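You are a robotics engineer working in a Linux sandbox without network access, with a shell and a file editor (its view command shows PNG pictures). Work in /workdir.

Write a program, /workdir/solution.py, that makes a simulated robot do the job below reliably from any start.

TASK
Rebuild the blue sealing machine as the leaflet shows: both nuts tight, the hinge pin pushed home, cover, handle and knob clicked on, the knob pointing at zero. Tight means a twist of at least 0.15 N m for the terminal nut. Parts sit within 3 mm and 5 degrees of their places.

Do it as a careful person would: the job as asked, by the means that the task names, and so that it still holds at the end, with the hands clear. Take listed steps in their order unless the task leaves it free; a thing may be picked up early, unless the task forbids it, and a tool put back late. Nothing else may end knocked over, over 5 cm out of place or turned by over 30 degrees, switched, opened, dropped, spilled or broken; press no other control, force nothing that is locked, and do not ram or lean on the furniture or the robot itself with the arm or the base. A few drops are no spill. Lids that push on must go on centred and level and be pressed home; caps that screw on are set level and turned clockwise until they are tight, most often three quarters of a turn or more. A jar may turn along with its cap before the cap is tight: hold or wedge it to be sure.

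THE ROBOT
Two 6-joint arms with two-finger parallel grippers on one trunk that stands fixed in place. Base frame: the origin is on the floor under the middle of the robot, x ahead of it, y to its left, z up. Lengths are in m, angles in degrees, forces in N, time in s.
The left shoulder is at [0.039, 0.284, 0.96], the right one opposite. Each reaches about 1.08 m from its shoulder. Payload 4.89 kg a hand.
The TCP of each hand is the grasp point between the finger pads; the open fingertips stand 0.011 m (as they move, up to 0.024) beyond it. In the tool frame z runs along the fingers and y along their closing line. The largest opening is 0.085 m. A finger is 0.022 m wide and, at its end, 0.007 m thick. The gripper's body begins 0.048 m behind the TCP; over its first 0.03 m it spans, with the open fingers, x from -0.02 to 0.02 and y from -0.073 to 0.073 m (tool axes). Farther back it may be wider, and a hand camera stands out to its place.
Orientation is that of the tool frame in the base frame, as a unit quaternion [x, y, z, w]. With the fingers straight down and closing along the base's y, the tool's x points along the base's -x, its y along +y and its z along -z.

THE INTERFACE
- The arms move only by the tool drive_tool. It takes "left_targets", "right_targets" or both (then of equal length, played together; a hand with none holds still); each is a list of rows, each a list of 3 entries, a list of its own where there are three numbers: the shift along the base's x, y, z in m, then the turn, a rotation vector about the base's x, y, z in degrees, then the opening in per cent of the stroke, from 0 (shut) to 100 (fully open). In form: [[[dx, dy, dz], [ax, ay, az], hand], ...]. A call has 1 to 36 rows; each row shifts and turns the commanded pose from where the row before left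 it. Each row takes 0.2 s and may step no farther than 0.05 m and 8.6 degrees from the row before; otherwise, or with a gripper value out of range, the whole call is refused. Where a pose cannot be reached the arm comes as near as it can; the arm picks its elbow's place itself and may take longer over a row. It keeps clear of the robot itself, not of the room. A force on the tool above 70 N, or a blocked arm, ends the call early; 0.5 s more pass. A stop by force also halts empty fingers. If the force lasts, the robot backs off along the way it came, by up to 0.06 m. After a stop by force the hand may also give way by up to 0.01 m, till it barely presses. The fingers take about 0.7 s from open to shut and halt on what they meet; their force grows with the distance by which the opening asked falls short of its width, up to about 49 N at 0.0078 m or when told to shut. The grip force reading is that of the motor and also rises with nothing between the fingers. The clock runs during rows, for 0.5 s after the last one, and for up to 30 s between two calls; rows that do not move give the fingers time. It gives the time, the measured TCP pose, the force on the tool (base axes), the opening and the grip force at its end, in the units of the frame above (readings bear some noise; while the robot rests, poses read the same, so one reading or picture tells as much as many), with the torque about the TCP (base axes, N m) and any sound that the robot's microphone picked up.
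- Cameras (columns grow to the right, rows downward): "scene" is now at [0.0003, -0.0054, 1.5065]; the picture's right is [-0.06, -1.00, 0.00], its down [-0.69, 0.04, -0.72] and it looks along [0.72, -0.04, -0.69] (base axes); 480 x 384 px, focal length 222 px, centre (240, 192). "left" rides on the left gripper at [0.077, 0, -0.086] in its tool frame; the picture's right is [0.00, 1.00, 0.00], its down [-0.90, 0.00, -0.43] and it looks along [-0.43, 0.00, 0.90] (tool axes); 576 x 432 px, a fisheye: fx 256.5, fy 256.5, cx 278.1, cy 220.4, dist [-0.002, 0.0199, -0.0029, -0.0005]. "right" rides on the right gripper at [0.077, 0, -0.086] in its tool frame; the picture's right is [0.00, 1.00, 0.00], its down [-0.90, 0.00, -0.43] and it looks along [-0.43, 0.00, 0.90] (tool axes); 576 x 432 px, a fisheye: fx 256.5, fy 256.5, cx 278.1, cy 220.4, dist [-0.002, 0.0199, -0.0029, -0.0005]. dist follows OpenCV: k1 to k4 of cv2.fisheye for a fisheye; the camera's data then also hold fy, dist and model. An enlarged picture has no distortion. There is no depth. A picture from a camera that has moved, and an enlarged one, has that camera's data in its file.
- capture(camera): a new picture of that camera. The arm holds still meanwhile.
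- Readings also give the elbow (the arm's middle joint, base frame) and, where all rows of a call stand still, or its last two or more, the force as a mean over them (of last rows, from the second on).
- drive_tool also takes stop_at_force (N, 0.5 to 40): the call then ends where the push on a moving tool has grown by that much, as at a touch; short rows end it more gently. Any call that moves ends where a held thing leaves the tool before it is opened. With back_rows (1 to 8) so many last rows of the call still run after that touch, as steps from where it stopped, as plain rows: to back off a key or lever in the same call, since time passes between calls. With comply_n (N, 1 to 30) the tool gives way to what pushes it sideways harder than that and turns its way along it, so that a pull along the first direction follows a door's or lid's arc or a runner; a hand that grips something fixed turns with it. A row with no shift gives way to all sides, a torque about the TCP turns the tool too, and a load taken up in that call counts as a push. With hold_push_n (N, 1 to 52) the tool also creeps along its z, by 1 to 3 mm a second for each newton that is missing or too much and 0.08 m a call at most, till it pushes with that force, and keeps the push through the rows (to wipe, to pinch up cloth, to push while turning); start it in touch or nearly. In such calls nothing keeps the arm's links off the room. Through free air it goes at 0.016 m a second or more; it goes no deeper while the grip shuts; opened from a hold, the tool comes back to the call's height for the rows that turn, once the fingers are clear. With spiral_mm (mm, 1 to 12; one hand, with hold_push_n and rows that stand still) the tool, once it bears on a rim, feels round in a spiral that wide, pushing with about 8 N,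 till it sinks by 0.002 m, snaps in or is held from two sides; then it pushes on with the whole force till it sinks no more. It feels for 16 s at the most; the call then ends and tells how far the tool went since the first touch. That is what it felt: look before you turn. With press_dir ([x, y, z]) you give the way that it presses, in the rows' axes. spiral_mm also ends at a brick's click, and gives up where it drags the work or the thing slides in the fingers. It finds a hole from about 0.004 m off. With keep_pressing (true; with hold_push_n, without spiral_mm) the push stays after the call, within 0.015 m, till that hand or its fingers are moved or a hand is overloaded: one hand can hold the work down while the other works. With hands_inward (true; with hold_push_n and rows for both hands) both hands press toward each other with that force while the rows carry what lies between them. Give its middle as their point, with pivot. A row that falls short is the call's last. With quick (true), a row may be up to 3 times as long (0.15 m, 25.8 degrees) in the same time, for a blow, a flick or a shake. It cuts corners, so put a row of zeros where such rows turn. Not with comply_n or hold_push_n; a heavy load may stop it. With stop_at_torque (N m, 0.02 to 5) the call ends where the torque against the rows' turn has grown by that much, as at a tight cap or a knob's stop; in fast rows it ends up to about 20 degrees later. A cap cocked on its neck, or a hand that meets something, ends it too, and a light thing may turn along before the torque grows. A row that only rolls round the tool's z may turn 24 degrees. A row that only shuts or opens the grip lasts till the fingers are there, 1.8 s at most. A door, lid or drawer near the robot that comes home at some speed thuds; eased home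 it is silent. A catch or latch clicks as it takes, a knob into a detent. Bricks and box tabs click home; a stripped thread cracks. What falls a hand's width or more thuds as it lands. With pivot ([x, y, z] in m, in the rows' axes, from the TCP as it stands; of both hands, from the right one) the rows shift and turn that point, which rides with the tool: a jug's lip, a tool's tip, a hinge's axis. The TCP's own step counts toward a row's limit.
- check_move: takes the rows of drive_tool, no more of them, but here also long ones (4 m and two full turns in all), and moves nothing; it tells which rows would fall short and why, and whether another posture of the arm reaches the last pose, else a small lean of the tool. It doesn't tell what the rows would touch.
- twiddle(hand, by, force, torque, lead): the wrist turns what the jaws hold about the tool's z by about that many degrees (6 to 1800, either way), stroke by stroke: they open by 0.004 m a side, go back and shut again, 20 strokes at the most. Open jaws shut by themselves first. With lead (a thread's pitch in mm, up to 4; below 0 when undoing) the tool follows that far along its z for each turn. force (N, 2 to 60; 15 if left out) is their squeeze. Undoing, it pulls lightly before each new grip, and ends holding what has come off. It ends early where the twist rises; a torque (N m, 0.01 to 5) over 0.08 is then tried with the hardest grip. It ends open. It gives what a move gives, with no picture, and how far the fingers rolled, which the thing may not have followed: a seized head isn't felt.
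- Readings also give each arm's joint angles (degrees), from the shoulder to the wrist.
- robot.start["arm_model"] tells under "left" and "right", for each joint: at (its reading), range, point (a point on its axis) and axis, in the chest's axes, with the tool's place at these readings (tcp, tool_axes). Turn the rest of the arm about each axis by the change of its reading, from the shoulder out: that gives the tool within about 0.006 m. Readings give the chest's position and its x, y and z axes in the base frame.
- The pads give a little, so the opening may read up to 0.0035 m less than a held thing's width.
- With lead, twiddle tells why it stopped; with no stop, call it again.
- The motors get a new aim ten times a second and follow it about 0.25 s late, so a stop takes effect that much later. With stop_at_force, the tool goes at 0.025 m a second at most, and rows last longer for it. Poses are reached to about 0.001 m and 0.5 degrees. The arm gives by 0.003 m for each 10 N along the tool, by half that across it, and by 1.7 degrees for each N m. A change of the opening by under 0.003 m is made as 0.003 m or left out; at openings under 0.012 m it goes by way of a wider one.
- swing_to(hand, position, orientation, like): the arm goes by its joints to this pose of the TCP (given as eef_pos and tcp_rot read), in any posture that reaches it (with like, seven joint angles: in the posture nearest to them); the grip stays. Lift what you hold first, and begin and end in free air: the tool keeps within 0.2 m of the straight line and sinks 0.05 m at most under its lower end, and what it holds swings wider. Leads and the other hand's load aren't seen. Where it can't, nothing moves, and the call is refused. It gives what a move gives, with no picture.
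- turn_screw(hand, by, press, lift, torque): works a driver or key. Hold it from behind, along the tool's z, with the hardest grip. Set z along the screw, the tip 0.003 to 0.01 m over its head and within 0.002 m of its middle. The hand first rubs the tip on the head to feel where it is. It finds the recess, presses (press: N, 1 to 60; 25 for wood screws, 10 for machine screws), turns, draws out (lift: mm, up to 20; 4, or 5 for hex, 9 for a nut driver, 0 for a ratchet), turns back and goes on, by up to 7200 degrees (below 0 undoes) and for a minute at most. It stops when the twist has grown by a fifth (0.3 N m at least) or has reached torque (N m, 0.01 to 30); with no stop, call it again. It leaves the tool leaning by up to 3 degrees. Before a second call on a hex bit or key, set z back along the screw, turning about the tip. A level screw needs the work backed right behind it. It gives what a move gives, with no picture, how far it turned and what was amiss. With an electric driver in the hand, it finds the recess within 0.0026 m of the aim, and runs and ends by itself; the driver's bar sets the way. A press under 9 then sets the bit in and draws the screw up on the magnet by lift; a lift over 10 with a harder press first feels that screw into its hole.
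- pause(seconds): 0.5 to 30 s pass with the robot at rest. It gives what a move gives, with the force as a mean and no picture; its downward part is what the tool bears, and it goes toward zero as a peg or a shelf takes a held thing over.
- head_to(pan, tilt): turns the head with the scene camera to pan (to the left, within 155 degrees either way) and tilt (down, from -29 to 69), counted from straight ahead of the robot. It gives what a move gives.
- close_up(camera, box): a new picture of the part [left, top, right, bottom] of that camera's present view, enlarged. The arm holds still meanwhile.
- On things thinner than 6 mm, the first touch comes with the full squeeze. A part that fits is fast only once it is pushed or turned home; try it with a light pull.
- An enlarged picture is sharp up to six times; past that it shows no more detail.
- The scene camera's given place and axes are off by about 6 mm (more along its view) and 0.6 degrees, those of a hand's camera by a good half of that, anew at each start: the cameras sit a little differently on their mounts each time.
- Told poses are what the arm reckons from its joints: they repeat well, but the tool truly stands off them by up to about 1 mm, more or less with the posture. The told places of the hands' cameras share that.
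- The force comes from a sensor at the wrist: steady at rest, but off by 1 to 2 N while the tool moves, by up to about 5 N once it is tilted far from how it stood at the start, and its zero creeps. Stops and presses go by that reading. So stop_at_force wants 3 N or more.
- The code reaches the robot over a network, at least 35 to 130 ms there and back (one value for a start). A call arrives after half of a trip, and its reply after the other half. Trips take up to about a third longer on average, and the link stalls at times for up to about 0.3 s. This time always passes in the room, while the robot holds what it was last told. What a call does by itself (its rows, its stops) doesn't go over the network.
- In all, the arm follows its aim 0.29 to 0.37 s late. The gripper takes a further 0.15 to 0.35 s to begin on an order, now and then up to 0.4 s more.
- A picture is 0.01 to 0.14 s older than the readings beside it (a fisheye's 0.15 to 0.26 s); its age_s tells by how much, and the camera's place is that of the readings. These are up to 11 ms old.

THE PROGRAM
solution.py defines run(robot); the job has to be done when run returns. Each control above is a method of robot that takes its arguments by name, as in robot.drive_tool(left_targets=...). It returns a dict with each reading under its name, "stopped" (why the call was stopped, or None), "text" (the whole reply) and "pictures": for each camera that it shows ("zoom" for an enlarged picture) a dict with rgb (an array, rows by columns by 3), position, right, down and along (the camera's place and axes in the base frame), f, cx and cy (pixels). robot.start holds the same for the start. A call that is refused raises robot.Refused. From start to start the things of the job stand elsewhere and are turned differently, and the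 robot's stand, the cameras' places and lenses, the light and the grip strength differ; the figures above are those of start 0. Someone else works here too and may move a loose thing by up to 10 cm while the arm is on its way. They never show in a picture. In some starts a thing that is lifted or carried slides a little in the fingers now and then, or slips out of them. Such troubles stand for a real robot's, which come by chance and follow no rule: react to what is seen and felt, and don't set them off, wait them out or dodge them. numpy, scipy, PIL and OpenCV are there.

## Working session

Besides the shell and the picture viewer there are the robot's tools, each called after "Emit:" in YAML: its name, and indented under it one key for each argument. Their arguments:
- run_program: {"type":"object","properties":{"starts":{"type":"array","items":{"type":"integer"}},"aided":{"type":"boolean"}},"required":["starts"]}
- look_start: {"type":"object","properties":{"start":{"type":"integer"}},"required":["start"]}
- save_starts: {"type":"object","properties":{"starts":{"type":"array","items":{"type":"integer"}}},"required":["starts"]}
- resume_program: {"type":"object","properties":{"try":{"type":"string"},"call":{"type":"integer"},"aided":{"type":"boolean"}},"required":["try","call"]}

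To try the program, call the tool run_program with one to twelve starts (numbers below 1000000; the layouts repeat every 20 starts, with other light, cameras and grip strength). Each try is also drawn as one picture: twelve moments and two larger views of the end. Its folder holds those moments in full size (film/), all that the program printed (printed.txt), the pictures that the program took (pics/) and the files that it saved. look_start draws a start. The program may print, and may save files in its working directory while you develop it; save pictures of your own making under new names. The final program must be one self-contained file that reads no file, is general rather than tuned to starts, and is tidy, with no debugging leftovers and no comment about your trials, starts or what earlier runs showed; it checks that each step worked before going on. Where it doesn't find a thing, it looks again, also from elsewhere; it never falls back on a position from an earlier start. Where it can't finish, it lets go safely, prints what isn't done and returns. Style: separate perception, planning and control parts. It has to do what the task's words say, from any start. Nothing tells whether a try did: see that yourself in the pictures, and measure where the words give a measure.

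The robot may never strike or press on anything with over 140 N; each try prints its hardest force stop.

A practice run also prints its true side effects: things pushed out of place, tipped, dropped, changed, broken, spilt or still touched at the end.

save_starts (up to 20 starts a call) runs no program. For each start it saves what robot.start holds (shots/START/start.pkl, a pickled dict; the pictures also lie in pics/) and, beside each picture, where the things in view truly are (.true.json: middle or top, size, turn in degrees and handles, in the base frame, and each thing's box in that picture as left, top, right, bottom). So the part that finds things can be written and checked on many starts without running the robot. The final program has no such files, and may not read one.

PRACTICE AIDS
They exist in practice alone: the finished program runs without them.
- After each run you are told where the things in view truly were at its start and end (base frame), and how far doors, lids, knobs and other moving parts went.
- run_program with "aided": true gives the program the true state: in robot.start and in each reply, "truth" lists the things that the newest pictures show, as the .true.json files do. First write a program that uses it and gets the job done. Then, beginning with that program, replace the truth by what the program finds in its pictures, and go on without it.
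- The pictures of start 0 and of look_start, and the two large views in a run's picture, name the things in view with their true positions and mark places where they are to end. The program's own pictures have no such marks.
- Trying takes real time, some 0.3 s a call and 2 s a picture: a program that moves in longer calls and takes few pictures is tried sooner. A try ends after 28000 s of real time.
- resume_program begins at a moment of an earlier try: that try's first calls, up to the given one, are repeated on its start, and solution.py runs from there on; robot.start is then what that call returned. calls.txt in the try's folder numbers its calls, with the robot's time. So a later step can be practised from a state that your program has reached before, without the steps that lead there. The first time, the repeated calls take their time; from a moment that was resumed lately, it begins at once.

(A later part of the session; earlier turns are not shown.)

Emit:
run_program:
  starts: [40,41,42,43,44,45,46,47,48,49,50,51]

```text
start 40: the program ran to its end; ended at 1221 s after 692 calls; force stops 0; side effects: none; picture: runs/042_start40/film.png
truly, at the start (base frame, m): sealing machine body middle [0.792, -0.039, 0.781], turned -85.0 degrees; insulating bar middle [0.679, 0.139, 0.736], turned -93.0 degrees; heating strip middle [0.66, -0.048, 0.748], turned -93.0 degrees; pressing arm middle [0.7, -0.304, 0.751], turned -88.0 degrees; hinge pin middle [0.777, -0.258, 0.755], turned -110.0 degrees; terminal nut middle [0.802, 0.303, 0.736], turned -9.0 degrees; terminal nut middle [0.795, 0.145, 0.736], turned 72.0 degrees; strip cover middle [0.715, 0.279, 0.738], turned -115.0 degrees; arm handle middle [0.886, 0.225, 0.737], turned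 77.0 degrees; timer knob middle [0.914, -0.321, 0.738], turned -123.0 degrees; year block middle [0.735, -0.487, 0.753], turned -89.0 degrees; day block middle [0.79, -0.487, 0.753], turned -89.0 degrees; month block middle [0.736, -0.542, 0.753], turned -89.0 degrees; pin rest middle [0.777, -0.259, 0.743], turned -110.0 degrees; month block middle [0.791, -0.542, 0.753], turned -89.0 degrees; type board middle [0.763, -0.542, 0.734], turned -89.0 degrees
truly, at the end (base frame, m): sealing machine body middle [0.791, -0.034, 0.781], turned -84.0 degrees; heating strip middle [0.803, -0.006, 0.793], turned 96.0 degrees; pressing arm middle [0.806, -0.032, 0.816], turned -84.0 degrees; hinge pin middle [0.811, -0.143, 0.822], turned -85.0 degrees; terminal nut middle [0.795, 0.077, 0.802], turned -60.0 degrees; strip cover middle [0.804, -0.006, 0.787], turned -84.0 degrees; arm handle middle [0.797, 0.054, 0.838], turned -84.0 degrees; timer knob middle [0.757, -0.008, 0.787], turned -84.0 degrees
knob: the right arm was stopped (stopped in row 5 (right hand): the held thing left the tool; the commanded pose is now the measured one)

start 41: the program ran to its end; ended at 1047 s after 602 calls; force stops 0; side effects: none; picture: runs/042_start41/film.png
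truly, at the start (base frame, m): sealing machine body middle [0.793, -0.069, 0.781], turned -94.0 degrees; insulating bar middle [0.614, 0.182, 0.736], turned -96.0 degrees; heating strip middle [0.676, 0.0, 0.748], turned -94.0 degrees; pressing arm middle [0.681, -0.349, 0.751], turned 115.0 degrees; hinge pin middle [0.819, -0.278, 0.755], turned -93.0 degrees; terminal nut middle [0.786, 0.238, 0.736], turned -85.0 degrees; terminal nut middle [0.832, 0.133, 0.736], turned 68.0 degrees; strip cover middle [0.675, 0.167, 0.738], turned -70.0 degrees; arm handle middle [0.983, 0.229, 0.737], turned 174.0 degrees; timer knob middle [0.824, -0.339, 0.738], turned 103.0 degrees; strip rest middle [0.676, 0.0, 0.738], turned -94.0 degrees; pin rest middle [0.819, -0.278, 0.743], turned -93.0 degrees
truly, at the end (base frame, m): sealing machine body middle [0.793, -0.069, 0.781], turned -93.0 degrees; heating strip middle [0.81, -0.043, 0.793], turned -93.0 degrees; pressing arm middle [0.809, -0.069, 0.816], turned -93.0 degrees; hinge pin middle [0.797, -0.179, 0.822], turned -94.0 degrees; terminal nut middle [0.815, 0.04, 0.802], turned -46.0 degrees; strip cover middle [0.81, -0.043, 0.787], turned 87.0 degrees; arm handle middle [0.814, 0.017, 0.838], turned 87.0 degrees; timer knob middle [0.764, -0.037, 0.787], turned -93.0 degrees
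handle: the left arm was stopped (stopped in row 13 (left hand): the held thing left the tool; the commanded pose is now the measured one)

start 42: the program ran to its end; ended at 973 s after 594 calls; force stops 0; side effects: none; picture: runs/042_start42/film.png
truly, at the start (base frame, m): sealing machine body middle [0.795, -0.117, 0.781], turned -91.0 degrees; insulating bar middle [0.655, 0.092, 0.736], turned -116.0 degrees; heating strip middle [0.688, -0.095, 0.748], turned -97.0 degrees; pressing arm middle [0.655, -0.339, 0.751], turned -101.0 degrees; hinge pin middle [0.8, -0.345, 0.755], turned -110.0 degrees; terminal nut middle [0.898, 0.16, 0.736], turned 100.0 degrees; terminal nut middle [0.837, 0.083, 0.736], turned -177.0 degrees; strip cover middle [0.748, 0.147, 0.738], turned 98.0 degrees; arm handle middle [0.969, 0.226, 0.737], turned -146.0 degrees; timer knob middle [0.79, -0.442, 0.738], turned -148.0 degrees; strip rest middle [0.688, -0.095, 0.738], turned -97.0 degrees
truly, at the end (base frame, m): sealing machine body middle [0.795, -0.117, 0.781], turned -90.0 degrees; heating strip middle [0.811, -0.09, 0.793], turned 90.0 degrees; pressing arm middle [0.811, -0.116, 0.816], turned -90.0 degrees; hinge pin middle [0.804, -0.227, 0.822], turned -91.0 degrees; terminal nut middle [0.811, -0.007, 0.802], turned 96.0 degrees; strip cover middle [0.811, -0.09, 0.787], turned 90.0 degrees; arm handle middle [0.812, -0.03, 0.838], turned 90.0 degrees; timer knob middle [0.764, -0.087, 0.787], turned -91.0 degrees

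start 43: the program ran to its end; ended at 976 s after 615 calls; force stops 0; side effects: none; picture: runs/042_start43/film.png
truly, at the start (base frame, m): sealing machine body middle [0.795, -0.077, 0.781], turned -88.0 degrees; insulating bar middle [0.643, 0.21, 0.736], turned -113.0 degrees; heating strip middle [0.673, -0.081, 0.748], turned -101.0 degrees; pressing arm middle [0.689, -0.314, 0.751], turned -90.0 degrees; hinge pin middle [0.786, -0.264, 0.755], turned -78.0 degrees; terminal nut middle [0.79, 0.264, 0.736], turned -177.0 degrees; terminal nut middle [0.657, 0.104, 0.736], turned -166.0 degrees; strip cover middle [0.748, 0.255, 0.738], turned -86.0 degrees; arm handle middle [0.859, 0.259, 0.737], turned -52.0 degrees; timer knob middle [0.795, -0.363, 0.738], turned 150.0 degrees; strip rest middle [0.673, -0.081, 0.738], turned -101.0 degrees; pin rest middle [0.786, -0.265, 0.743], turned -78.0 degrees; year block middle [0.733, -0.501, 0.753], turned -88.0 degrees; day block middle [0.788, -0.499, 0.753], turned -88.0 degrees
truly, at the end (base frame, m): sealing machine body middle [0.794, -0.077, 0.781], turned -87.0 degrees; heating strip middle [0.809, -0.049, 0.793], turned 93.0 degrees; pressing arm middle [0.811, -0.076, 0.816], turned -87.0 degrees; hinge pin middle [0.809, -0.187, 0.822], turned -88.0 degrees; terminal nut middle [0.805, 0.033, 0.802], turned 83.0 degrees; strip cover middle [0.809, -0.05, 0.787], turned 93.0 degrees; arm handle middle [0.807, 0.011, 0.839], turned -87.0 degrees; timer knob middle [0.762, -0.049, 0.787], turned -87.0 degrees

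start 44: the program ran to its end; ended at 962 s after 592 calls; force stops 0; side effects: none; picture: runs/042_start44/film.png
truly, at the start (base frame, m): sealing machine body middle [0.771, -0.118, 0.781], turned -93.0 degrees; insulating bar middle [0.636, 0.211, 0.736], turned 87.0 degrees; heating strip middle [0.646, 0.033, 0.748], turned -97.0 degrees; pressing arm middle [0.645, -0.296, 0.751], turned -88.0 degrees; hinge pin middle [0.754, -0.322, 0.755], turned -89.0 degrees; terminal nut middle [0.868, 0.179, 0.736], turned -97.0 degrees; terminal nut middle [0.786, 0.122, 0.736], turned -111.0 degrees; strip cover middle [0.726, 0.207, 0.738], turned -114.0 degrees; arm handle middle [0.955, 0.151, 0.737], turned -104.0 degrees; timer knob middle [0.796, -0.413, 0.738], turned 5.0 degrees; pin rest middle [0.754, -0.323, 0.743], turned -89.0 degrees; strip rest middle [0.646, 0.033, 0.738], turned -97.0 degrees; year block middle [0.646, -0.537, 0.753], turned -95.0 degrees
truly, at the end (base frame, m): sealing machine body middle [0.772, -0.118, 0.781], turned -92.0 degrees; heating strip middle [0.789, -0.092, 0.793], turned 88.0 degrees; pressing arm middle [0.787, -0.118, 0.816], turned -92.0 degrees; hinge pin middle [0.777, -0.229, 0.822], turned -93.0 degrees; terminal nut middle [0.793, -0.009, 0.802], turned 136.0 degrees; strip cover middle [0.789, -0.092, 0.787], turned 88.0 degrees; arm handle middle [0.791, -0.032, 0.838], turned -92.0 degrees; timer knob middle [0.742, -0.087, 0.787], turned -92.0 degrees

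start 45: the program ran to its end; ended at 983 s after 617 calls; force stops 0; side effects: none; picture: runs/042_start45/film.png
truly, at the start (base frame, m): sealing machine body middle [0.812, -0.002, 0.781], turned 84.0 degrees; insulating bar middle [0.645, -0.019, 0.736], turned -106.0 degrees; heating strip middle [0.712, 0.001, 0.748], turned -97.0 degrees; pressing arm middle [0.686, -0.235, 0.751], turned -90.0 degrees; hinge pin middle [0.792, -0.25, 0.755], turned -125.0 degrees; terminal nut middle [0.869, 0.301, 0.736], turned 38.0 degrees; terminal nut middle [0.927, 0.179, 0.736], turned 85.0 degrees; strip cover middle [0.806, 0.246, 0.738], turned -86.0 degrees; arm handle middle [0.947, 0.247, 0.737], turned -106.0 degrees; timer knob middle [0.825, -0.388, 0.738], turned 168.0 degrees; pin rest middle [0.791, -0.251, 0.743], turned -125.0 degrees; year block middle [0.702, -0.479, 0.753], turned -96.0 degrees; day block middle [0.757, -0.485, 0.753], turned -96.0 degrees; month block middle [0.696, -0.534, 0.753], turned -96.0 degrees; month block middle [0.751, -0.54, 0.753], turned -96.0 degrees; type board middle [0.723, -0.537, 0.734], turned -96.0 degrees
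truly, at the end (base frame, m): sealing machine body middle [0.809, -0.001, 0.781], turned 84.0 degrees; insulating bar middle [0.791, -0.026, 0.785], turned -96.0 degrees; heating strip middle [0.791, -0.027, 0.793], turned -96.0 degrees; pressing arm middle [0.793, -0.001, 0.816], turned 84.0 degrees; hinge pin middle [0.81, 0.109, 0.822], turned 84.0 degrees; terminal nut middle [0.799, 0.056, 0.802], turned 120.0 degrees; terminal nut middle [0.782, -0.109, 0.802], turned 61.0 degrees; strip cover middle [0.791, -0.027, 0.787], turned -96.0 degrees; arm handle middle [0.784, -0.086, 0.839], turned -96.0 degrees; timer knob middle [0.837, -0.034, 0.787], turned 84.0 degrees
cover: the left arm was stopped (stopped in row 4 (left hand): the held thing left the tool; the commanded pose is now the measured one)

start 46: the program ran to its end; ended at 2231 s after 1071 calls; force stops 0; side effects: none; picture: runs/042_start46/film.png
truly, at the start (base frame, m): sealing machine body middle [0.675, -0.067, 0.781], turned -44.0 degrees; insulating bar middle [0.337, 0.018, 0.736], turned -42.0 degrees; heating strip middle [0.551, -0.109, 0.748], turned -39.0 degrees; pressing arm middle [0.706, -0.288, 0.751], turned 144.0 degrees; hinge pin middle [0.799, -0.232, 0.755], turned -61.0 degrees; terminal nut middle [0.502, 0.186, 0.736], turned 25.0 degrees; terminal nut middle [0.493, 0.082, 0.736], turned 180.0 degrees; strip cover middle [0.412, 0.044, 0.738], turned -71.0 degrees; arm handle middle [0.56, 0.242, 0.737], turned 90.0 degrees; timer knob middle [0.911, -0.163, 0.738], turned -136.0 degrees; strip rest middle [0.551, -0.109, 0.738], turned -39.0 degrees; pin rest middle [0.799, -0.233, 0.743], turned -61.0 degrees; leaflet middle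 [0.791, 0.097, 0.863], turned -40.0 degrees
truly, at the end (base frame, m): sealing machine body middle [0.677, -0.066, 0.781], turned -44.0 degrees; heating strip middle [0.668, -0.035, 0.793], turned -44.0 degrees; pressing arm middle [0.688, -0.054, 0.816], turned -44.0 degrees; terminal nut middle [0.609, 0.022, 0.802], turned 136.0 degrees; strip cover middle [0.669, -0.035, 0.787], turned 136.0 degrees; arm handle middle [0.626, 0.006, 0.839], turned -44.0 degrees; timer knob middle [0.634, -0.067, 0.787], turned -44.0 degrees
knob: the right arm was stopped (stopped in row 4 (right hand): the held thing left the tool; the commanded pose is now the measured one)
knob: the right arm was stopped (stopped in row 16 (right hand): the held thing left the tool; the commanded pose is now the measured one)
knob: it is not made out from close by
knob: it is not made out from close by
knob: it is not made out from close by
knob: it is not made out from close by
knob: the fingers met something on the way down
knob: the fingers did not get hold of it
cover: the left arm was stopped (stopped in row 8 (left hand): the held thing left the tool; the commanded pose is now the measured one)
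cover: the right arm was stopped (stopped in row 14 (right hand): the held thing left the tool; the commanded pose is now the measured one)

start 47: the program ran to its end; ended at 1000 s after 613 calls; force stops 0; side effects: none; picture: runs/042_start47/film.png
truly, at the start (base frame, m): sealing machine body middle [0.774, 0.154, 0.781], turned -85.0 degrees; insulating bar middle [0.699, 0.381, 0.736], turned -64.0 degrees; heating strip middle [0.648, 0.194, 0.748], turned -98.0 degrees; pressing arm middle [0.697, -0.121, 0.751], turned -76.0 degrees; hinge pin middle [0.786, -0.022, 0.755], turned -84.0 degrees; terminal nut middle [0.776, 0.395, 0.736], turned -101.0 degrees; terminal nut middle [0.794, 0.353, 0.736], turned 117.0 degrees; strip cover middle [0.713, 0.482, 0.738], turned 3.0 degrees; arm handle middle [0.866, 0.442, 0.737], turned 129.0 degrees; timer knob middle [1.011, -0.106, 0.738], turned -176.0 degrees; strip rest middle [0.648, 0.194, 0.738], turned -98.0 degrees; pin rest middle [0.786, -0.023, 0.743], turned -84.0 degrees; year block middle [0.766, -0.303, 0.753], turned -83.0 degrees; day block middle [0.821, -0.296, 0.753], turned -83.0 degrees
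truly, at the end (base frame, m): sealing machine body middle [0.774, 0.154, 0.781], turned -84.0 degrees; heating strip middle [0.788, 0.182, 0.793], turned 96.0 degrees; pressing arm middle [0.79, 0.156, 0.816], turned -84.0 degrees; hinge pin middle [0.794, 0.045, 0.822], turned -85.0 degrees; terminal nut middle [0.795, 0.1, 0.802], turned 156.0 degrees; terminal nut middle [0.779, 0.265, 0.802], turned 16.0 degrees; strip cover middle [0.787, 0.183, 0.787], turned -84.0 degrees; arm handle middle [0.781, 0.242, 0.838], turned 96.0 degrees; timer knob middle [0.74, 0.181, 0.787], turned -84.0 degrees

start 48: the program ran to its end; ended at 1035 s after 668 calls; force stops 0; side effects: none; picture: runs/042_start48/film.png
truly, at the start (base frame, m): sealing machine body middle [0.744, -0.02, 0.781], turned -38.0 degrees; insulating bar middle [0.523, -0.044, 0.736], turned -39.0 degrees; heating strip middle [0.671, -0.121, 0.748], turned -42.0 degrees; pressing arm middle [0.882, -0.275, 0.751], turned -44.0 degrees; hinge pin middle [0.895, -0.169, 0.755], turned -12.0 degrees; terminal nut middle [0.597, 0.164, 0.736], turned -50.0 degrees; terminal nut middle [0.571, 0.073, 0.736], turned -43.0 degrees; strip cover middle [0.53, 0.015, 0.738], turned -48.0 degrees; arm handle middle [0.608, 0.259, 0.737], turned 64.0 degrees; timer knob middle [0.957, -0.244, 0.738], turned -2.0 degrees; strip rest middle [0.671, -0.121, 0.738], turned -42.0 degrees; pin rest middle [0.896, -0.169, 0.743], turned -12.0 degrees
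truly, at the end (base frame, m): sealing machine body middle [0.744, -0.021, 0.781], turned -38.0 degrees; heating strip middle [0.732, 0.008, 0.793], turned -38.0 degrees; pressing arm middle [0.753, -0.007, 0.816], turned -38.0 degrees; hinge pin middle [0.836, -0.08, 0.822], turned -38.0 degrees; terminal nut middle [0.667, 0.06, 0.802], turned -102.0 degrees; strip cover middle [0.732, 0.009, 0.787], turned -38.0 degrees; arm handle middle [0.685, 0.046, 0.838], turned -38.0 degrees; timer knob middle [0.701, -0.027, 0.787], turned -36.0 degrees

start 49: the program ran to its end; ended at 951 s after 599 calls; force stops 0; side effects: none; picture: runs/042_start49/film.png
truly, at the start (base frame, m): sealing machine body middle [0.799, -0.035, 0.781], turned -44.0 degrees; insulating bar middle [0.491, 0.088, 0.736], turned -28.0 degrees; heating strip middle [0.689, -0.069, 0.748], turned -49.0 degrees; pressing arm middle [0.835, -0.251, 0.751], turned -46.0 degrees; hinge pin middle [0.944, -0.151, 0.755], turned -52.0 degrees; terminal nut middle [0.711, 0.161, 0.736], turned -40.0 degrees; terminal nut middle [0.67, 0.191, 0.736], turned 158.0 degrees; strip cover middle [0.551, 0.167, 0.738], turned -47.0 degrees; arm handle middle [0.73, 0.278, 0.737], turned 175.0 degrees; timer knob middle [1.002, -0.216, 0.738], turned 173.0 degrees; strip rest middle [0.689, -0.069, 0.738], turned -49.0 degrees
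truly, at the end (base frame, m): sealing machine body middle [0.799, -0.035, 0.781], turned -43.0 degrees; heating strip middle [0.791, -0.005, 0.793], turned 137.0 degrees; pressing arm middle [0.809, -0.022, 0.816], turned -43.0 degrees; hinge pin middle [0.886, -0.103, 0.822], turned -43.0 degrees; terminal nut middle [0.73, 0.052, 0.802], turned -96.0 degrees; strip cover middle [0.79, -0.005, 0.787], turned 137.0 degrees; arm handle middle [0.747, 0.037, 0.838], turned 137.0 degrees; timer knob middle [0.756, -0.037, 0.787], turned -44.0 degrees

start 50: the program ran to its end; ended at 1055 s after 646 calls; force stops 0; side effects: none; picture: runs/042_start50/film.png
truly, at the start (base frame, m): sealing machine body middle [0.817, -0.078, 0.781], turned -47.0 degrees; insulating bar middle [0.541, 0.061, 0.736], turned 116.0 degrees; heating strip middle [0.631, -0.109, 0.748], turned -49.0 degrees; pressing arm middle [0.862, -0.299, 0.751], turned -58.0 degrees; hinge pin middle [1.021, -0.188, 0.755], turned -57.0 degrees; terminal nut middle [0.61, 0.154, 0.736], turned -95.0 degrees; terminal nut middle [0.694, 0.074, 0.736], turned -110.0 degrees; strip cover middle [0.562, 0.125, 0.738], turned -51.0 degrees; arm handle middle [0.751, 0.304, 0.737], turned 109.0 degrees; timer knob middle [0.949, -0.258, 0.738], turned -164.0 degrees; strip rest middle [0.631, -0.109, 0.738], turned -49.0 degrees
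truly, at the end (base frame, m): sealing machine body middle [0.816, -0.078, 0.781], turned -47.0 degrees; heating strip middle [0.809, -0.047, 0.793], turned 133.0 degrees; pressing arm middle [0.827, -0.065, 0.816], turned -47.0 degrees; hinge pin middle [0.898, -0.151, 0.822], turned -47.0 degrees; terminal nut middle [0.752, 0.013, 0.802], turned -164.0 degrees; strip cover middle [0.809, -0.047, 0.787], turned 133.0 degrees; arm handle middle [0.768, -0.003, 0.838], turned 133.0 degrees; timer knob middle [0.773, -0.077, 0.787], turned -46.0 degrees
handle: the left arm was stopped (stopped in row 4 (left hand): the held thing left the tool; the commanded pose is now the measured one)

start 51: the program ran to its end; ended at 1126 s after 713 calls; force stops 0; side effects: none; picture: runs/042_start51/film.png
truly, at the start (base frame, m): sealing machine body middle [0.882, -0.09, 0.781], turned -100.0 degrees; insulating bar middle [0.975, 0.245, 0.736], turned -25.0 degrees; heating strip middle [0.751, -0.017, 0.748], turned -86.0 degrees; pressing arm middle [0.724, -0.264, 0.751], turned -76.0 degrees; hinge pin middle [0.864, -0.302, 0.755], turned -116.0 degrees; terminal nut middle [0.879, 0.147, 0.736], turned 63.0 degrees; terminal nut middle [0.834, 0.097, 0.736], turned 86.0 degrees; strip cover middle [0.791, 0.214, 0.738], turned -20.0 degrees; arm handle middle [0.952, 0.131, 0.737], turned -94.0 degrees; timer knob middle [0.796, -0.419, 0.738], turned 174.0 degrees; year block middle [0.778, -0.527, 0.753], turned -94.0 degrees; month block middle [0.774, -0.582, 0.753], turned -94.0 degrees; day block middle [0.833, -0.531, 0.753], turned -94.0 degrees; pin rest middle [0.863, -0.303, 0.743], turned -116.0 degrees; month block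 middle [0.829, -0.586, 0.753], turned -94.0 degrees; type board middle [0.802, -0.584, 0.734], turned -94.0 degrees
truly, at the end (base frame, m): sealing machine body middle [0.882, -0.09, 0.781], turned -99.0 degrees; insulating bar middle [0.903, -0.066, 0.785], turned -99.0 degrees; heating strip middle [0.901, -0.067, 0.793], turned -99.0 degrees; pressing arm middle [0.899, -0.092, 0.816], turned -100.0 degrees; hinge pin middle [0.874, -0.201, 0.822], turned -100.0 degrees; terminal nut middle [0.889, -0.148, 0.802], turned -31.0 degrees; terminal nut middle [0.915, 0.016, 0.802], turned 40.0 degrees; strip cover middle [0.902, -0.066, 0.787], turned 81.0 degrees; arm handle middle [0.913, -0.008, 0.838], turned -100.0 degrees; timer knob middle [0.856, -0.056, 0.787], turned -99.0 degrees
```

```bash
cd /workdir; cp -r src src_042; ./sm '042_start46' knob 3000; ./sm '042_start46' cover 2000; ./lg 042_start46 | sed -n '/===== pin/,/===== handle/p' | cut -c1-120
```

```text
46: plan plan shut [42 the right arm was stopped (stopped] X(90,-17 u1.0 s1.42) plan plan shut [67 the right arm was stopped (stopped] X(60,-9 u1.0 s1.35) plan plan plan plan plan plan [103 it is not made out from] X(60,-9 u1.0 s1.31) plan plan plan plan plan plan [145 it is not made out from] X(60,-9 u1.0 s1.33) plan plan plan plan plan plan [185 it is not made out from] X(60,-9 u1.0 s1.34) plan plan plan plan plan plan [232 it is not made out from] X(60,-9 u1.0 s1.32) plan plan [260 the fingers met something on the] X(60,-9 u1.0 s1.31) stage stage [293 the fingers did not get hold] X(60,-9 u1.0 s1.29) stage stage shut X(50,1 u1.0 s1.81) plan X(55,6 u1.0 s1.74) plan shut
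46: plan shut [730 the left arm was stopped (stopped] X(44,5 u0.0 s1.71) stage shut shut X(36,1 u-1.0 s1.75) stage shut [788 the right arm was stopped (stopped] X(39,5 u-1.0 s1.73) stage shut shut X(36,0 u0.0 s1.77) stage shut shut X(36,1 u1.0 s1.84) plan shut
 962 2100 ===== pin real 4138 cpu 675
 962 2100  plan right lean 0 yaw 90 at 0 -26 -2 cost 0.0 spare 16 src 0.801 -0.233 0.753 -62 up 0.0 0.0 1.0    pin
 965 2108    f137_loose d -1.6 -0.1 1.6 0.0 -0.1 0.3 sup 0.78 n 144
 965 2108    f138_loose d -0.4 -0.0 0.0 0.0 -0.0 0.1 sup 0.82 n 42
 968 2111    f139_loose d 0.2 -0.1 0.5 0.0 -0.1 0.0 sup 0.83 n 150
 968 2111    f140_loose d -0.4 0.1 0.0 0.0 -0.0 0.2 sup 0.84 n 44
 970 2115   shut gap 15.5 force 42
 976 2121    f141_held d 0.2 0.0 0.7 -0.0 0.0 -0.4 sup 0.89 n 241
 976 2121    f142_held d 0.1 0.0 0.8 0.0 0.0 -0.4 sup 0.88 n 241
 976 2121    f143_machine d 0.5 0.5 -0.5 0.1 -0.1 0.0 sup 0.83 n 186
 979 2126   aligned 0.26 0.26 -0.16 0.36 0.17 -0.13
 988 2134    f144_machine d -1.7 0.1 -0.2 -0.0 -0.1 -0.1 sup 0.71 n 56
 994 2139    f145_machine d 1.2 -0.0 0.6 0.0 -0.0 0.0 sup 0.58 n 50
1001 2145    f146_machine d 0.4 -0.2 -0.1 0.0 0.0 0.0 sup 0.69 n 57
1007 2151    f147_machine d -0.1 -0.1 -0.1 0.0 0.0 0.0 sup 0.80 n 74
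1014 2157    f148_machine d -0.0 0.1 0.1 0.0 -0.0 -0.0 sup 0.87 n 79
1022 2164    f149_machine d 0.5 0.9 -0.0 0.0 -0.1 0.4 sup 0.81 n 66
1030 2170    f150_machine d -0.1 0.4 -0.4 0.1 -0.1 0.2 sup 0.79 n 318
1030 2170    f151_fitted d -0.2 17.2 0.3 -0.0 0.0 -0.0 sup 0.92 n 114
1030 2170    f152_fitted d -0.2 17.2 0.3 -0.0 0.0 -0.0 sup 0.92 n 114
1030 2170 ===== handle real 4318 cpu 681
```

View /workdir/runs/042_start46/film.png

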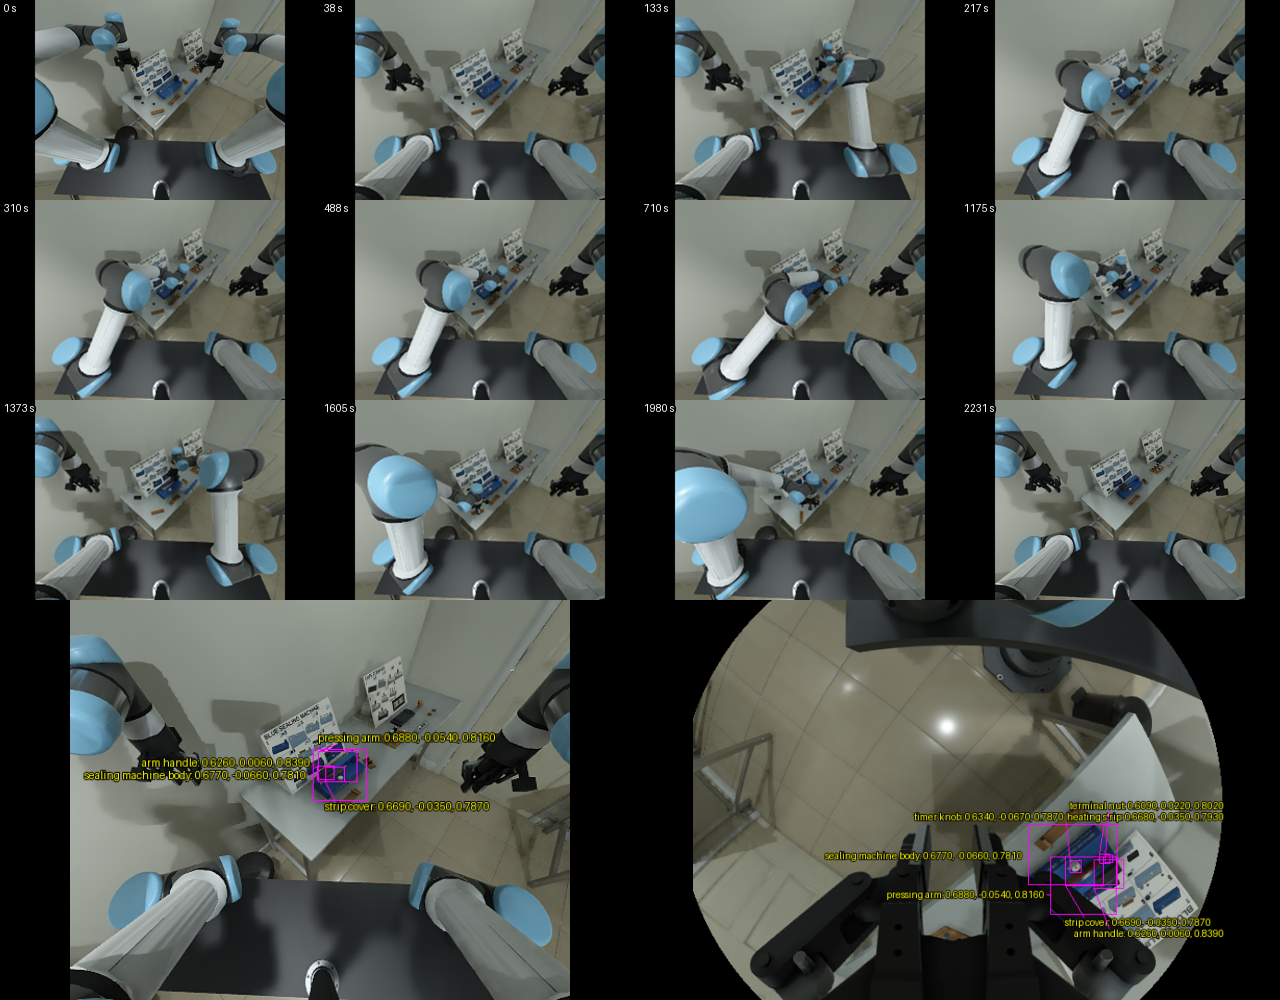

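```bash
cd /workdir; ./lg 042_start46 | sed -n '/===== knob/,/===== bar/p' | cut -c1-140 | awk '$1>=60 && $1<=125 || $1>=232 && $1<=345' | head -90
```

```text
  60  134    f012_loose d 0.1 -0.4 0.0 0.0 -0.0 0.1 sup 0.89 n 40
  63  136    f013_loose d 0.3 0.3 -0.2 0.0 -0.0 -0.3 sup 0.90 n 42
  65  140   shut gap 24.1 force 41
  67  146    ! drive_tool stopped: stopped in row 16 (right hand): the held thing left the tool; the commanded pose is now the measured one 
  67  146 SETBACK the right arm was stopped (stopped in row 16 (right hand): the held thing left the tool; the commanded pose is now the mea
  80  177  examine 0.603 -0.093 0.729 -> 0.603 -0.092 0.729 -12 up 0.0 0.0 1.0 sup 1.35
  80  177  plan left lean -10 yaw -120 at 0 0 9 cost 0.2 spare 16 src 0.603 -0.092 0.729 -12 up 0.0 0.0 1.0    knob
  83  200    f015_loose d -0.8 -0.1 0.2 0.0 -0.0 2.2 sup 0.64 n 24
  83  200  plan left lean 10 yaw -120 at 0 0 9 cost 0.2 spare 16 src 0.602 -0.092 0.729 170 up -0.0 -0.0 1.0    knob
  87  209    f016_loose d -0.6 0.1 -0.3 -0.0 0.0 1.0 sup 0.82 n 41
  87  209  plan left lean -10 yaw 90 at 0 0 9 cost 0.2 spare 16 src 0.603 -0.093 0.729 143 up -0.0 -0.0 1.0    knob
  91  219    f017_loose d 0.6 0.1 0.1 -0.0 0.0 -0.0 sup 0.97 n 14
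  91  219  plan left lean -10 yaw 75 at 0 0 9 cost 0.2 spare 16 src 0.602 -0.092 0.729 157 up -0.0 -0.0 1.0    knob
  95  223    f018_loose d -0.3 0.1 -0.5 -0.0 -0.0 -1.0 sup 0.94 n 15
  95  223  plan left lean -10 yaw 45 at 0 0 9 cost 0.2 spare 16 src 0.602 -0.093 0.729 174 up -0.0 -0.0 1.0    knob
  99  228    f019_loose d 0.1 0.2 -0.1 -0.0 0.0 -0.2 sup 0.93 n 16
  99  228  plan left lean 10 yaw -105 at 0 0 9 cost 0.2 spare 16 src 0.602 -0.093 0.729 158 up -0.0 -0.0 1.0    knob
 103  238    f020_loose d -0.7 -0.9 0.1 0.0 -0.0 -9.7 sup 0.90 n 41
 103  238 SETBACK it is not made out from close by
 113  258  examine 0.603 -0.093 0.729 -> 0.603 -0.092 0.729 -4 up 0.0 0.0 1.0 sup 1.31
 121  280  find arm 0.707 -0.288 0.727 144
 121  280  find strip 0.551 -0.110 0.745 141
 121  280  find bar 0.336 0.017 0.729 138
 121  280  find cover 0.411 0.044 0.730 109
 121  280  find handle 0.560 0.242 0.729 91
 121  280  find pin 0.801 -0.234 0.753 -62
 121  280  find first nut 0.493 0.082 0.729 6
 121  280  find second nut 0.502 0.187 0.729 4
 121  280  plan left lean 10 yaw 45 at 0 0 9 cost 0.2 spare 16 src 0.603 -0.092 0.729 -4 up 0.0 0.0 1.0    knob
 124  295    f022_loose d -0.4 -0.3 0.7 0.0 0.0 3.5 sup 0.79 n 41
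 124  295  plan left lean -10 yaw 75 at 0 0 9 cost 0.2 spare 16 src 0.603 -0.093 0.730 145 up -0.0 -0.0 1.0    knob
 232  522    f046_loose d 0.2 1.2 0.1 -0.0 0.0 -0.0 sup 0.99 n 15
 232  522 SETBACK it is not made out from close by
 242  546  examine 0.603 -0.093 0.729 -> 0.603 -0.093 0.729 -18 up 0.0 0.0 1.0 sup 1.32
 249  566  find arm 0.708 -0.288 0.727 144
 249  566  find strip 0.551 -0.110 0.745 140
 249  566  find bar 0.336 0.017 0.729 138
 249  566  find cover 0.411 0.044 0.730 109
 249  566  find handle 0.560 0.242 0.729 91
 249  566  find pin 0.801 -0.234 0.753 -62
 249  566  find first nut 0.493 0.082 0.729 7
 249  566  find second nut 0.502 0.187 0.729 4
 249  566  plan left lean 10 yaw 60 at 0 0 9 cost 0.2 spare 16 src 0.603 -0.093 0.729 -18 up 0.0 0.0 1.0    knob
 253  583    f048_loose d -0.3 -0.1 0.7 0.0 -0.0 -0.5 sup 0.70 n 41
 253  583  plan left lean 10 yaw -90 at 0 0 9 cost 0.2 spare 16 src 0.603 -0.093 0.730 142 up -0.0 -0.0 1.0    knob
 256  587    f049_loose d 0.1 -0.5 -0.5 0.0 -0.0 0.7 sup 0.95 n 40
 259  589    f050_loose d -0.1 0.2 0.2 0.0 -0.0 0.9 sup 0.90 n 41
 260  591    ! drive_tool stopped: stopped in row 1 (left hand): the force on the tool changed by as much as was asked; the commanded pose n
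 260  591 SETBACK the fingers met something on the way down
 272  616  examine 0.603 -0.093 0.729 -> 0.603 -0.092 0.729 -9 up 0.0 0.0 1.0 sup 1.31
 280  636  find arm 0.708 -0.288 0.727 144
 280  636  find strip 0.551 -0.110 0.745 140
 280  636  find bar 0.336 0.017 0.729 138
 280  636  find cover 0.411 0.044 0.730 109
 280  636  find handle 0.560 0.242 0.729 91
 280  636  find pin 0.801 -0.234 0.753 -62
 280  636  find first nut 0.493 0.082 0.729 6
 280  636  find second nut 0.502 0.187 0.729 -3
 280  636  plan left lean 40 yaw 60 at -3 -5 17 cost 10.8 spare 16 src 0.603 -0.092 0.729 -9 up 0.0 0.0 1.0 STAGE 0.495 0.008 0.729 180 up 0
 283  673    f052_loose d -0.1 0.1 0.8 0.0 0.0 1.1 sup 0.73 n 40
 283  673  plan left lean -40 yaw 90 at -0 5 17 cost 10.8 spare 16 src 0.603 -0.092 0.729 144 up -0.0 -0.0 1.0 STAGE 0.495 0.008 0.729 0 up 
 287  713    f053_loose d 1.1 0.6 -1.5 -0.0 0.0 0.1 sup 0.83 n 41
 290  715    f054_loose d 0.0 0.1 -0.0 0.0 0.0 -0.5 sup 0.87 n 42
 293  720 SETBACK the fingers did not get hold of it
 304  747  examine 0.603 -0.086 0.729 -> 0.602 -0.086 0.729 -7 up 0.0 0.0 1.0 sup 1.29
 311  766  find arm 0.707 -0.288 0.727 144
 311  766  find strip 0.551 -0.110 0.745 140
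 311  766  find bar 0.336 0.017 0.729 138
 311  766  find cover 0.411 0.044 0.730 109
 311  766  find handle 0.560 0.242 0.729 91
 311  766  find pin 0.801 -0.233 0.753 -62
 311  766  find first nut 0.493 0.082 0.729 -9
 311  766  find second nut 0.502 0.187 0.729 4
 311  766  plan left lean 40 yaw 45 at -4 -4 15 cost 8.8 spare 16 src 0.602 -0.086 0.729 -7 up 0.0 0.0 1.0 STAGE 0.495 0.008 0.729 -150 up 0
 314  803    f056_loose d 0.0 0.3 0.8 0.0 0.0 0.4 sup 0.70 n 41
 314  803  plan left lean -30 yaw 75 at 2 6 14 cost 7.1 spare 16 src 0.602 -0.086 0.730 144 up -0.0 -0.0 1.0 STAGE 0.495 0.008 0.729 0 up -0
 317  840    f057_loose d 0.9 0.2 -0.8 -0.0 -0.0 0.9 sup 0.83 n 29
 320  842    f058_loose d -0.2 0.2 -0.2 -0.0 -0.0 1.6 sup 0.94 n 29
 323  848   shut gap 23.3 force 42
 329  861    f059_held d -0.2 -0.1 -0.2 0.0 0.0 0.6 sup 0.66 n 27
 329  861    f060_held d -0.3 0.0 -1.8 0.0 0.5 0.7 sup 0.75 n 26
```

```bash
cd /workdir; sed -n 75,195p src/f_eyes.py
```

```text
# ======================================================================
# Perception: close measurements with a hand's camera
# ======================================================================

TRUSTED, SURE, CLEARLY = 0.5, 0.65, 0.08


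def sights_of(views, solids, others=()):
    return [(view.behind(view.blinds + list(others)), solids) for view in views]


class Gauge:
    """Measures things that are roughly known already, and keeps the world up to date."""

    def __init__(self, eyes, world):
        self.eyes, self.world = eyes, world

    def views(self, hand, points=()):
        """The whole picture of a hand that has come to rest, and an enlarged one round each point."""
        self.eyes.rig.rest()
        return [self.eyes.wide(hand)] + [self.close(hand, point, 25 * MM) for point in points]

    def close(self, hand, point, radius):
        return self.eyes.close(hand, point + grid(*[(-radius, radius)] * 3))

    def loose(self, views, part):
        """Measure a loose part. Tells whether it lay about where it was thought to."""
        world, at = self.world, self.world.loose[part.name]
        attitude, on_rest = part.attitude(at), world.on_rest(part)
        lie = part.lie(attitude)
        solids, lowered = placed(part.solids, lie), lie @ spot(0, 0, -part.raised)
        rest = placed(part.rest, lowered) if on_rest else []
        others = world.standing() + world.lying(part.name, part.name if on_rest else None)
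        fit = locate(sights_of(views, solids + rest, others), at @ inverse(lie), spread((8, 8, 2), (0.2, 0.2, 6)),
                     (10, 10, 0), (0, 0, 4 * (part.period(attitude) > 1)), grain=1.5)
        if on_rest and fit.support > TRUSTED:
            world.rests[part.name] = fit.at @ lowered
            fit = locate(sights_of(views, solids + placed(rest, pose(), 0.0), others), fit.at,
                         spread((2, 2, 0.5), (0.2, 0.2, 1)), (0, 0, 0), grain=1.5)
        if fit.support < TRUSTED:
            return False
        marked = part.solids is KNOB and attitude is UPRIGHT
        world.loose[part.name] = self.by_mark(views[-1], fit.at @ lie) if marked else fit.at @ lie
        return True

    def tumbled(self, views, part, place, eye):
        """The merit and the pose of a part that lies anyhow, from pictures taken at two sides.

        It was seen at a place on the ground from an eye, but may as well lie askew on something, nearer to that eye.
        """
        others = self.world.standing() + self.world.lying()
        nearer = (eye - place[:3, 3]) / (eye[2] - place[2, 3])
        swerve, pitch = (np.degrees(min(length * MM / part.size, 0.45)) for length in (13, 24))
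        best, most, grain = (0.0, place), 0.0, 2 if part.round else 3.5
        rises = (0, 6, 16, 26) if part.round or place[2, 3] < self.world.table + 20 * MM else (0, 6, 16, 26, -12, -22)
        for rise, attitude in itertools.product(rises, part.attitudes):
            lie, period = part.lie(attitude), part.period(attitude)
            sights = sights_of(views, placed(part.solids, lie), others)
            belief = spread((12, 12, 6), (10, pitch, swerve)) if rise else spread((12, 12, 1), (0.2, 0.2, swerve))
            ranges = (12, 9, 6 * (rise != 0)), (0, pitch * (rise != 0 and not part.round), swerve * (period > 1))
            at = max((locate(sights, moved(place, rise * MM * nearer) @ turn(Z, yaw), belief, *ranges, grain)
                      for yaw in range(0, period, 45 if part.round else 180)), key=lambda fit: fit.evidence).at
            singles = [locate([sight], at, spread((3, 3, 0.5), (0.2, 0.2, swerve)), (3, 3, 0),
                              (0, 0, 20 * (part.round and period > 1)), grain=1.5) for sight in sights]
            painted = np.mean([likeness(*sight, at) for sight in sights])
            evidence = painted * sum(fit.evidence - CLEARLY * fit.count * (rise != 0) for fit in singles)
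            if evidence > most:
                best, most = (painted + np.mean([fit.support for fit in singles]), at @ lie), evidence
        return best

    @staticmethod
    def by_mark(view, knob):
        """The knob's pose, turned to where its mark is seen."""
        turns = [turn(Z, yaw) for yaw in range(0, 360, 2)]
        marks = np.array([apply(knob @ by, grid([0], (-4, -6, -8, -9.5), [16.3]) * MM) for by in turns])
        shade = sample(view.tones(0.8), view.project(marks))[..., 0].mean(1)
        return knob @ turns[sum(np.roll(shade, k) for k in range(-4, 5)).argmin()]

    @classmethod
    def by_slope(cls, view, knob):
        """The same from an enlarged picture, and finer, by the slope of the mark's middle line."""
        knob = cls.by_mark(view, knob)
        along, across = np.linspace(-9.7, -2, 30), np.linspace(-3, 3, 61)
        points = grid(across, along, [16.3]).reshape(len(across), len(along), 3) * MM
        shade = sample(view.tones(0.8), view.project(apply(knob, points)))[..., 0]
        dark, light = np.percentile(shade, (15, 70))
        ink = np.clip(3 * (light - shade) / max(light - dark, 1) - 1, 1e-6, 1)
        return knob @ turn(Z, -np.degrees(np.polyfit(along, across @ ink / ink.sum(0), 1)[0]))

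    def held(self, views, part, hold, guess):
        """The pose of a part between the pads, where it may have slid or swung; None if it is not seen."""
        sights, best = sights_of(views, placed(part.solids, inverse(hold.anchor))), None
        for slide, swing in ((1, 1), (4, 3), (12, 12)):
            belief = spread((0.4 + 0.6 * slide, 0.3, 0.4 + 0.5 * slide), (0.2, swing, 2 if part.round else 0.4))
            fit = locate(sights, guess @ hold.anchor, belief, (slide, 0, slide), (0, swing, 0))
            if best is None or fit.support > best.support + CLEARLY:
                best = fit
            if slide > 1 and best.support > SURE:
                break
        return best.at @ inverse(hold.anchor) if best.support > TRUSTED else None

    def machine(self, views, others=(), but=None):
        """Measure the body as this hand sees it. Tells whether it stood about where it was thought to."""
        sights = sights_of(views, self.world.assembly(but), others)
        for reach, twist, grain in ((4, 0, 1.0), (15, 3, 2.0)):
            belief = spread((reach, reach, 2.5), (0.15, 0.15, 0.3 + twist))
            fit = locate(sights, level(self.world.body), belief, (reach, reach, 2), (0, 0, twist), grain)
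            if fit.support > TRUSTED:
                self.world.body = fit.at
                return True
        return False

    def fitted(self, views, part, expected, others=(), play=(2, 2, 5), twist=(0, 3, 1.5)):
        """The pose of a part in the machine, within some play (mm, degrees) of what is expected; or None."""
        sights = sights_of(views, part.solids, self.world.machine(but=part.name) + list(others))
        flat, free = (locate(sights, expected, spread(np.maximum(shifts, 0.5), np.maximum(turns, 0.2)), shifts, turns)
                      for shifts, turns in ((np.multiply(play, X + Y), np.multiply(twist, Z)), (play, twist)))
        fit = flat if flat.support > max(free.support - 2 * CLEARLY, TRUSTED) else free
        return fit.at if fit.support > TRUSTED else None
```

```bash
cd /workdir; cat src/b_solids.py | sed -n 60,170p; sed -n 1,74p src/f_eyes.py
```

```text
            for sign in (-1, 1):
                lines.append((out * core[0] + sign * core[2] * Z, np.cross(Z, out), out, sign * Z + 0 * out))
            away = np.hypot(eye[0], eye[1])
            if away > self.half[0] and core[2] > MM:
                along = _spaced(core[2], spacing)[:, None] * Z
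                for sign in (-1, 1):
                    angle = np.arctan2(eye[1], eye[0]) + sign * np.arccos(self.half[0] / away)
                    sides = [np.array([np.cos(angle + a), np.sin(angle + a), 0]) + 0 * along for a in (-0.5, 0, 0.5)]
                    lines.append((along + sides[1] * core[0], Z + 0 * along, sides[0], sides[2]))
        else:
            for k, (a, b, c) in enumerate(((X, Y, Z), (Y, Z, X), (Z, X, Y))):
                along = _spaced(core[k], spacing)[:, None] * a
                for s, t in itertools.product((-1, 1), repeat=2):
                    lines.append((along + (s * b + t * c) * core, a + 0 * along, s * b + 0 * along, t * c + 0 * along))
        points, tangents, first, second = (np.concatenate(column) for column in zip(*lines))
        sight = eye - points
        seen = [(face * sight).sum(1) > self.bevel for face in (first, second)]
        rim = seen[0] != seen[1]
        keep = rim | (seen[0] & seen[1] & (self.bevel < 0.8 * MM))
        corner = unit(first + second)
        side = unit(np.cross(tangents, sight))
        side *= np.sign((side * corner).sum(1))[:, None]
        points = points + self.bevel * np.where(rim[:, None], side, corner)
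        return apply(self.at, points[keep]), tangents[keep] @ self.at[:3, :3].T


def _spaced(half, spacing):
    count = int(np.clip(2 * half / spacing, 0 if half < MM else 2, 60))
    return ((np.arange(count) + 0.5) / max(count, 1) * 2 - 1) * half


def box(x, y, z, paint, bevel=0.0, weight=1.0):
    """A box from its spans in mm."""
    spans = np.array([x, y, z], float) * MM
    return Solid(False, pose(spans.mean(1)), np.abs(spans[:, 1] - spans[:, 0]) / 2, paint, bevel * MM, weight)


def post(x, y, z, diameter, paint, bevel=0.0, weight=1.0):
    """An upright cylinder, in mm."""
    half = np.array([diameter, diameter, z[1] - z[0]]) * MM / 2
    return Solid(True, shift(x * MM, y * MM, np.mean(z) * MM), half, paint, bevel * MM, weight)


def rod(x, y, z, diameter, paint, bevel=0.0, weight=1.0):
    """A cylinder that lies along y, in mm."""
    half = np.array([diameter, diameter, abs(y[1] - y[0])]) * MM / 2
    return Solid(True, shift(x * MM, np.mean(y) * MM, z * MM) @ turn(X, -90), half, paint, bevel * MM, weight)


def placed(solids, frame, weight=None):
    return [solid.placed(frame, weight) for solid in solids]


def lattice(solids, step):
    """Points all through the box round the solids, at most a step apart."""
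    corners = corners_of(solids)
    return grid(*(np.linspace(low, high, int((high - low) / step) + 2) for low, high in zip(corners[0], corners[-1])))


def corners_of(solids, margin=0.0):
    """The corners of the box round the solids."""
    signs = grid((-1, 1), (-1, 1), (-1, 1))
    points = np.concatenate([apply(solid.at, signs * solid.half) for solid in solids])
    return grid(*zip(points.min(0) - margin, points.max(0) + margin))


def cast(solids, eye, rays):
    """For each ray: the distance to the first solid, that solid's number (-1 for none) and its normal."""
    depth = np.full(len(rays), np.inf)
    index = np.full(len(rays), -1)
    face = np.zeros((len(rays), 3))
    for number, solid in enumerate(solids):
        reach, side = solid.hit(eye, rays)
        nearer = reach < depth - 1e-6
        depth[nearer], index[nearer], face[nearer] = reach[nearer], number, side[nearer]
    return depth, index, face


@dataclass
class Outline:
    """Visible edge points of a shape, in the shape's frame."""
    points: np.ndarray
    tangents: np.ndarray
    weights: np.ndarray
    owners: np.ndarray


def outline(solids, eye, spacing, others=()):
    """The edges of solids that the eye sees, where the others do not hide them."""
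    rows = []
    for number, solid in enumerate(solids):
        if solid.weight > 0:
            points, tangents = solid.edges(eye, spacing)
            rows.append((points, tangents, np.full(len(points), solid.weight), np.full(len(points), number)))
    points, tangents, weights, owners = (np.concatenate(column) for column in zip(*rows))
    sight = points - eye
    reach = np.linalg.norm(sight, axis=1)
    side = unit(np.cross(tangents, sight))
    scene = list(solids) + list(others)
    paints = np.array([solid.paint for solid in scene] + [""])
    (depth_a, solid_a, face_a), (depth_b, solid_b, face_b) = (
        cast(scene, eye, unit(sight + sign * 0.25 * MM * side)) for sign in (-1, 1))
    own = (solid_a == owners) | (solid_b == owners)
    hidden = ((solid_a != owners) & (depth_a < reach - MM)) | ((solid_b != owners) & (depth_b < reach - MM))
    level = np.abs(np.minimum(depth_a, 9) - np.minimum(depth_b, 9)) < 2 * MM
    flush = np.abs((face_a * face_b).sum(1)) > 0.95
    seam = (paints[solid_a] == paints[solid_b]) & flush & level & (solid_a != solid_b)
    keep = own & ~hidden & ~seam
    return Outline(points[keep], tangents[keep], weights[keep], owners[keep])


# ======================================================================
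# Perception: the cameras
# ======================================================================

class Eyes:
    """Takes pictures, and knows how the cameras truly sit on their mounts."""

    def __init__(self, rig):
        self.rig = rig
        self.lenses = {name: View(picture) for name, picture in rig.reading["pictures"].items()}
        self.corrections = {name: pose() for name in self.lenses}
        self.mounts = {hand: inverse(rig.tool(hand)) @ self.lenses[hand].told for hand in HANDS}

    def pixels(self, name, points):
        """Where points lie in a camera's present view."""
        lens = self.lenses[name]
        told = self.rig.tool(name) @ self.mounts[name] if name in HANDS else lens.told
        return project(told @ self.corrections[name], lens.focal, lens.centre, lens.lens, points)

    def view(self, name, picture):
        blinds = placed(gripper_blinds(self.rig.gap(name)), self.rig.tool(name)) if name in HANDS else []
        return View(picture, self.corrections[name], blinds)

    def wide(self, name):
        """A whole picture of a camera."""
        picture = self.rig.call("capture", camera=name)["pictures"][name]
        self.lenses[name] = View(picture)
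        return self.view(name, picture)

    def enlarged(self, name, low, high):
        """An enlarged picture of the view between two pixels, as far as the view goes."""
        size = self.lenses[name].size
        low, high = np.clip(low, 0, size), np.clip(high, 0, size)
        half = np.maximum((high - low) / 2, size[1] / 12)
        middle = np.clip((low + high) / 2, half, size - half)
        corners = [int(round(value)) for value in np.r_[middle - half, middle + half]]
        return self.view(name, self.rig.call("close_up", camera=name, box=corners)["pictures"]["zoom"])

    def close(self, name, points):
        """An enlarged picture that takes in the points."""
        pixels = self.pixels(name, points)
        return self.enlarged(name, pixels.min(0), pixels.max(0))

    def tiles(self, centre, radius):
        """Enlarged pictures from the head that cover the table round a point."""
        pixels = self.pixels("scene", [centre + apply(turn(Z, yaw), radius * X) for yaw in ALL_ROUND])
        low, high = (np.clip(corner, 0, self.lenses["scene"].size) for corner in (pixels.min(0), pixels.max(0)))
        step = (high - low) / (3, 2)
        return [self.enlarged("scene", low + step * (tile - 0.04), low + step * (tile + 1.04))
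                for tile in grid(range(3), range(2))]

    def finger_sight(self, hand):
        """A picture of a hand's own pads, and their gap."""
        gap = self.rig.gap(hand)
        return self.close(hand, apply(self.rig.tool(hand), corners_of(finger_pads(gap), 12 * MM))), gap

    def calibrate(self, hand, shots):
        """Find from pictures of the pads where the hand's camera sits. Tells whether that worked."""
        tool = self.rig.tool(hand)

        def sights(at):
            return [(view.behind(placed(finger_links(gap), at)), finger_pads(gap)) for view, gap in shots]

        rough = locate(sights(tool), tool, spread(5, 0.6), (11, 11, 11), grain=1.2, keep=5)
        fit = fit_shape(sights(rough.at), rough.at, spread(5, 0.6), (0.8, 0.4, 0.3), tool)
        if fit.support > 0.72:
            self.correct(hand, shots[-1][0], fit.at, tool)
        return fit.support > 0.72

    def correct(self, name, view, seen, known):
        """Move a camera on its mount, so that a thing which it saw at one pose lies at the known one."""
        self.corrections[name] = inverse(view.told) @ known @ inverse(seen) @ view.camera
```

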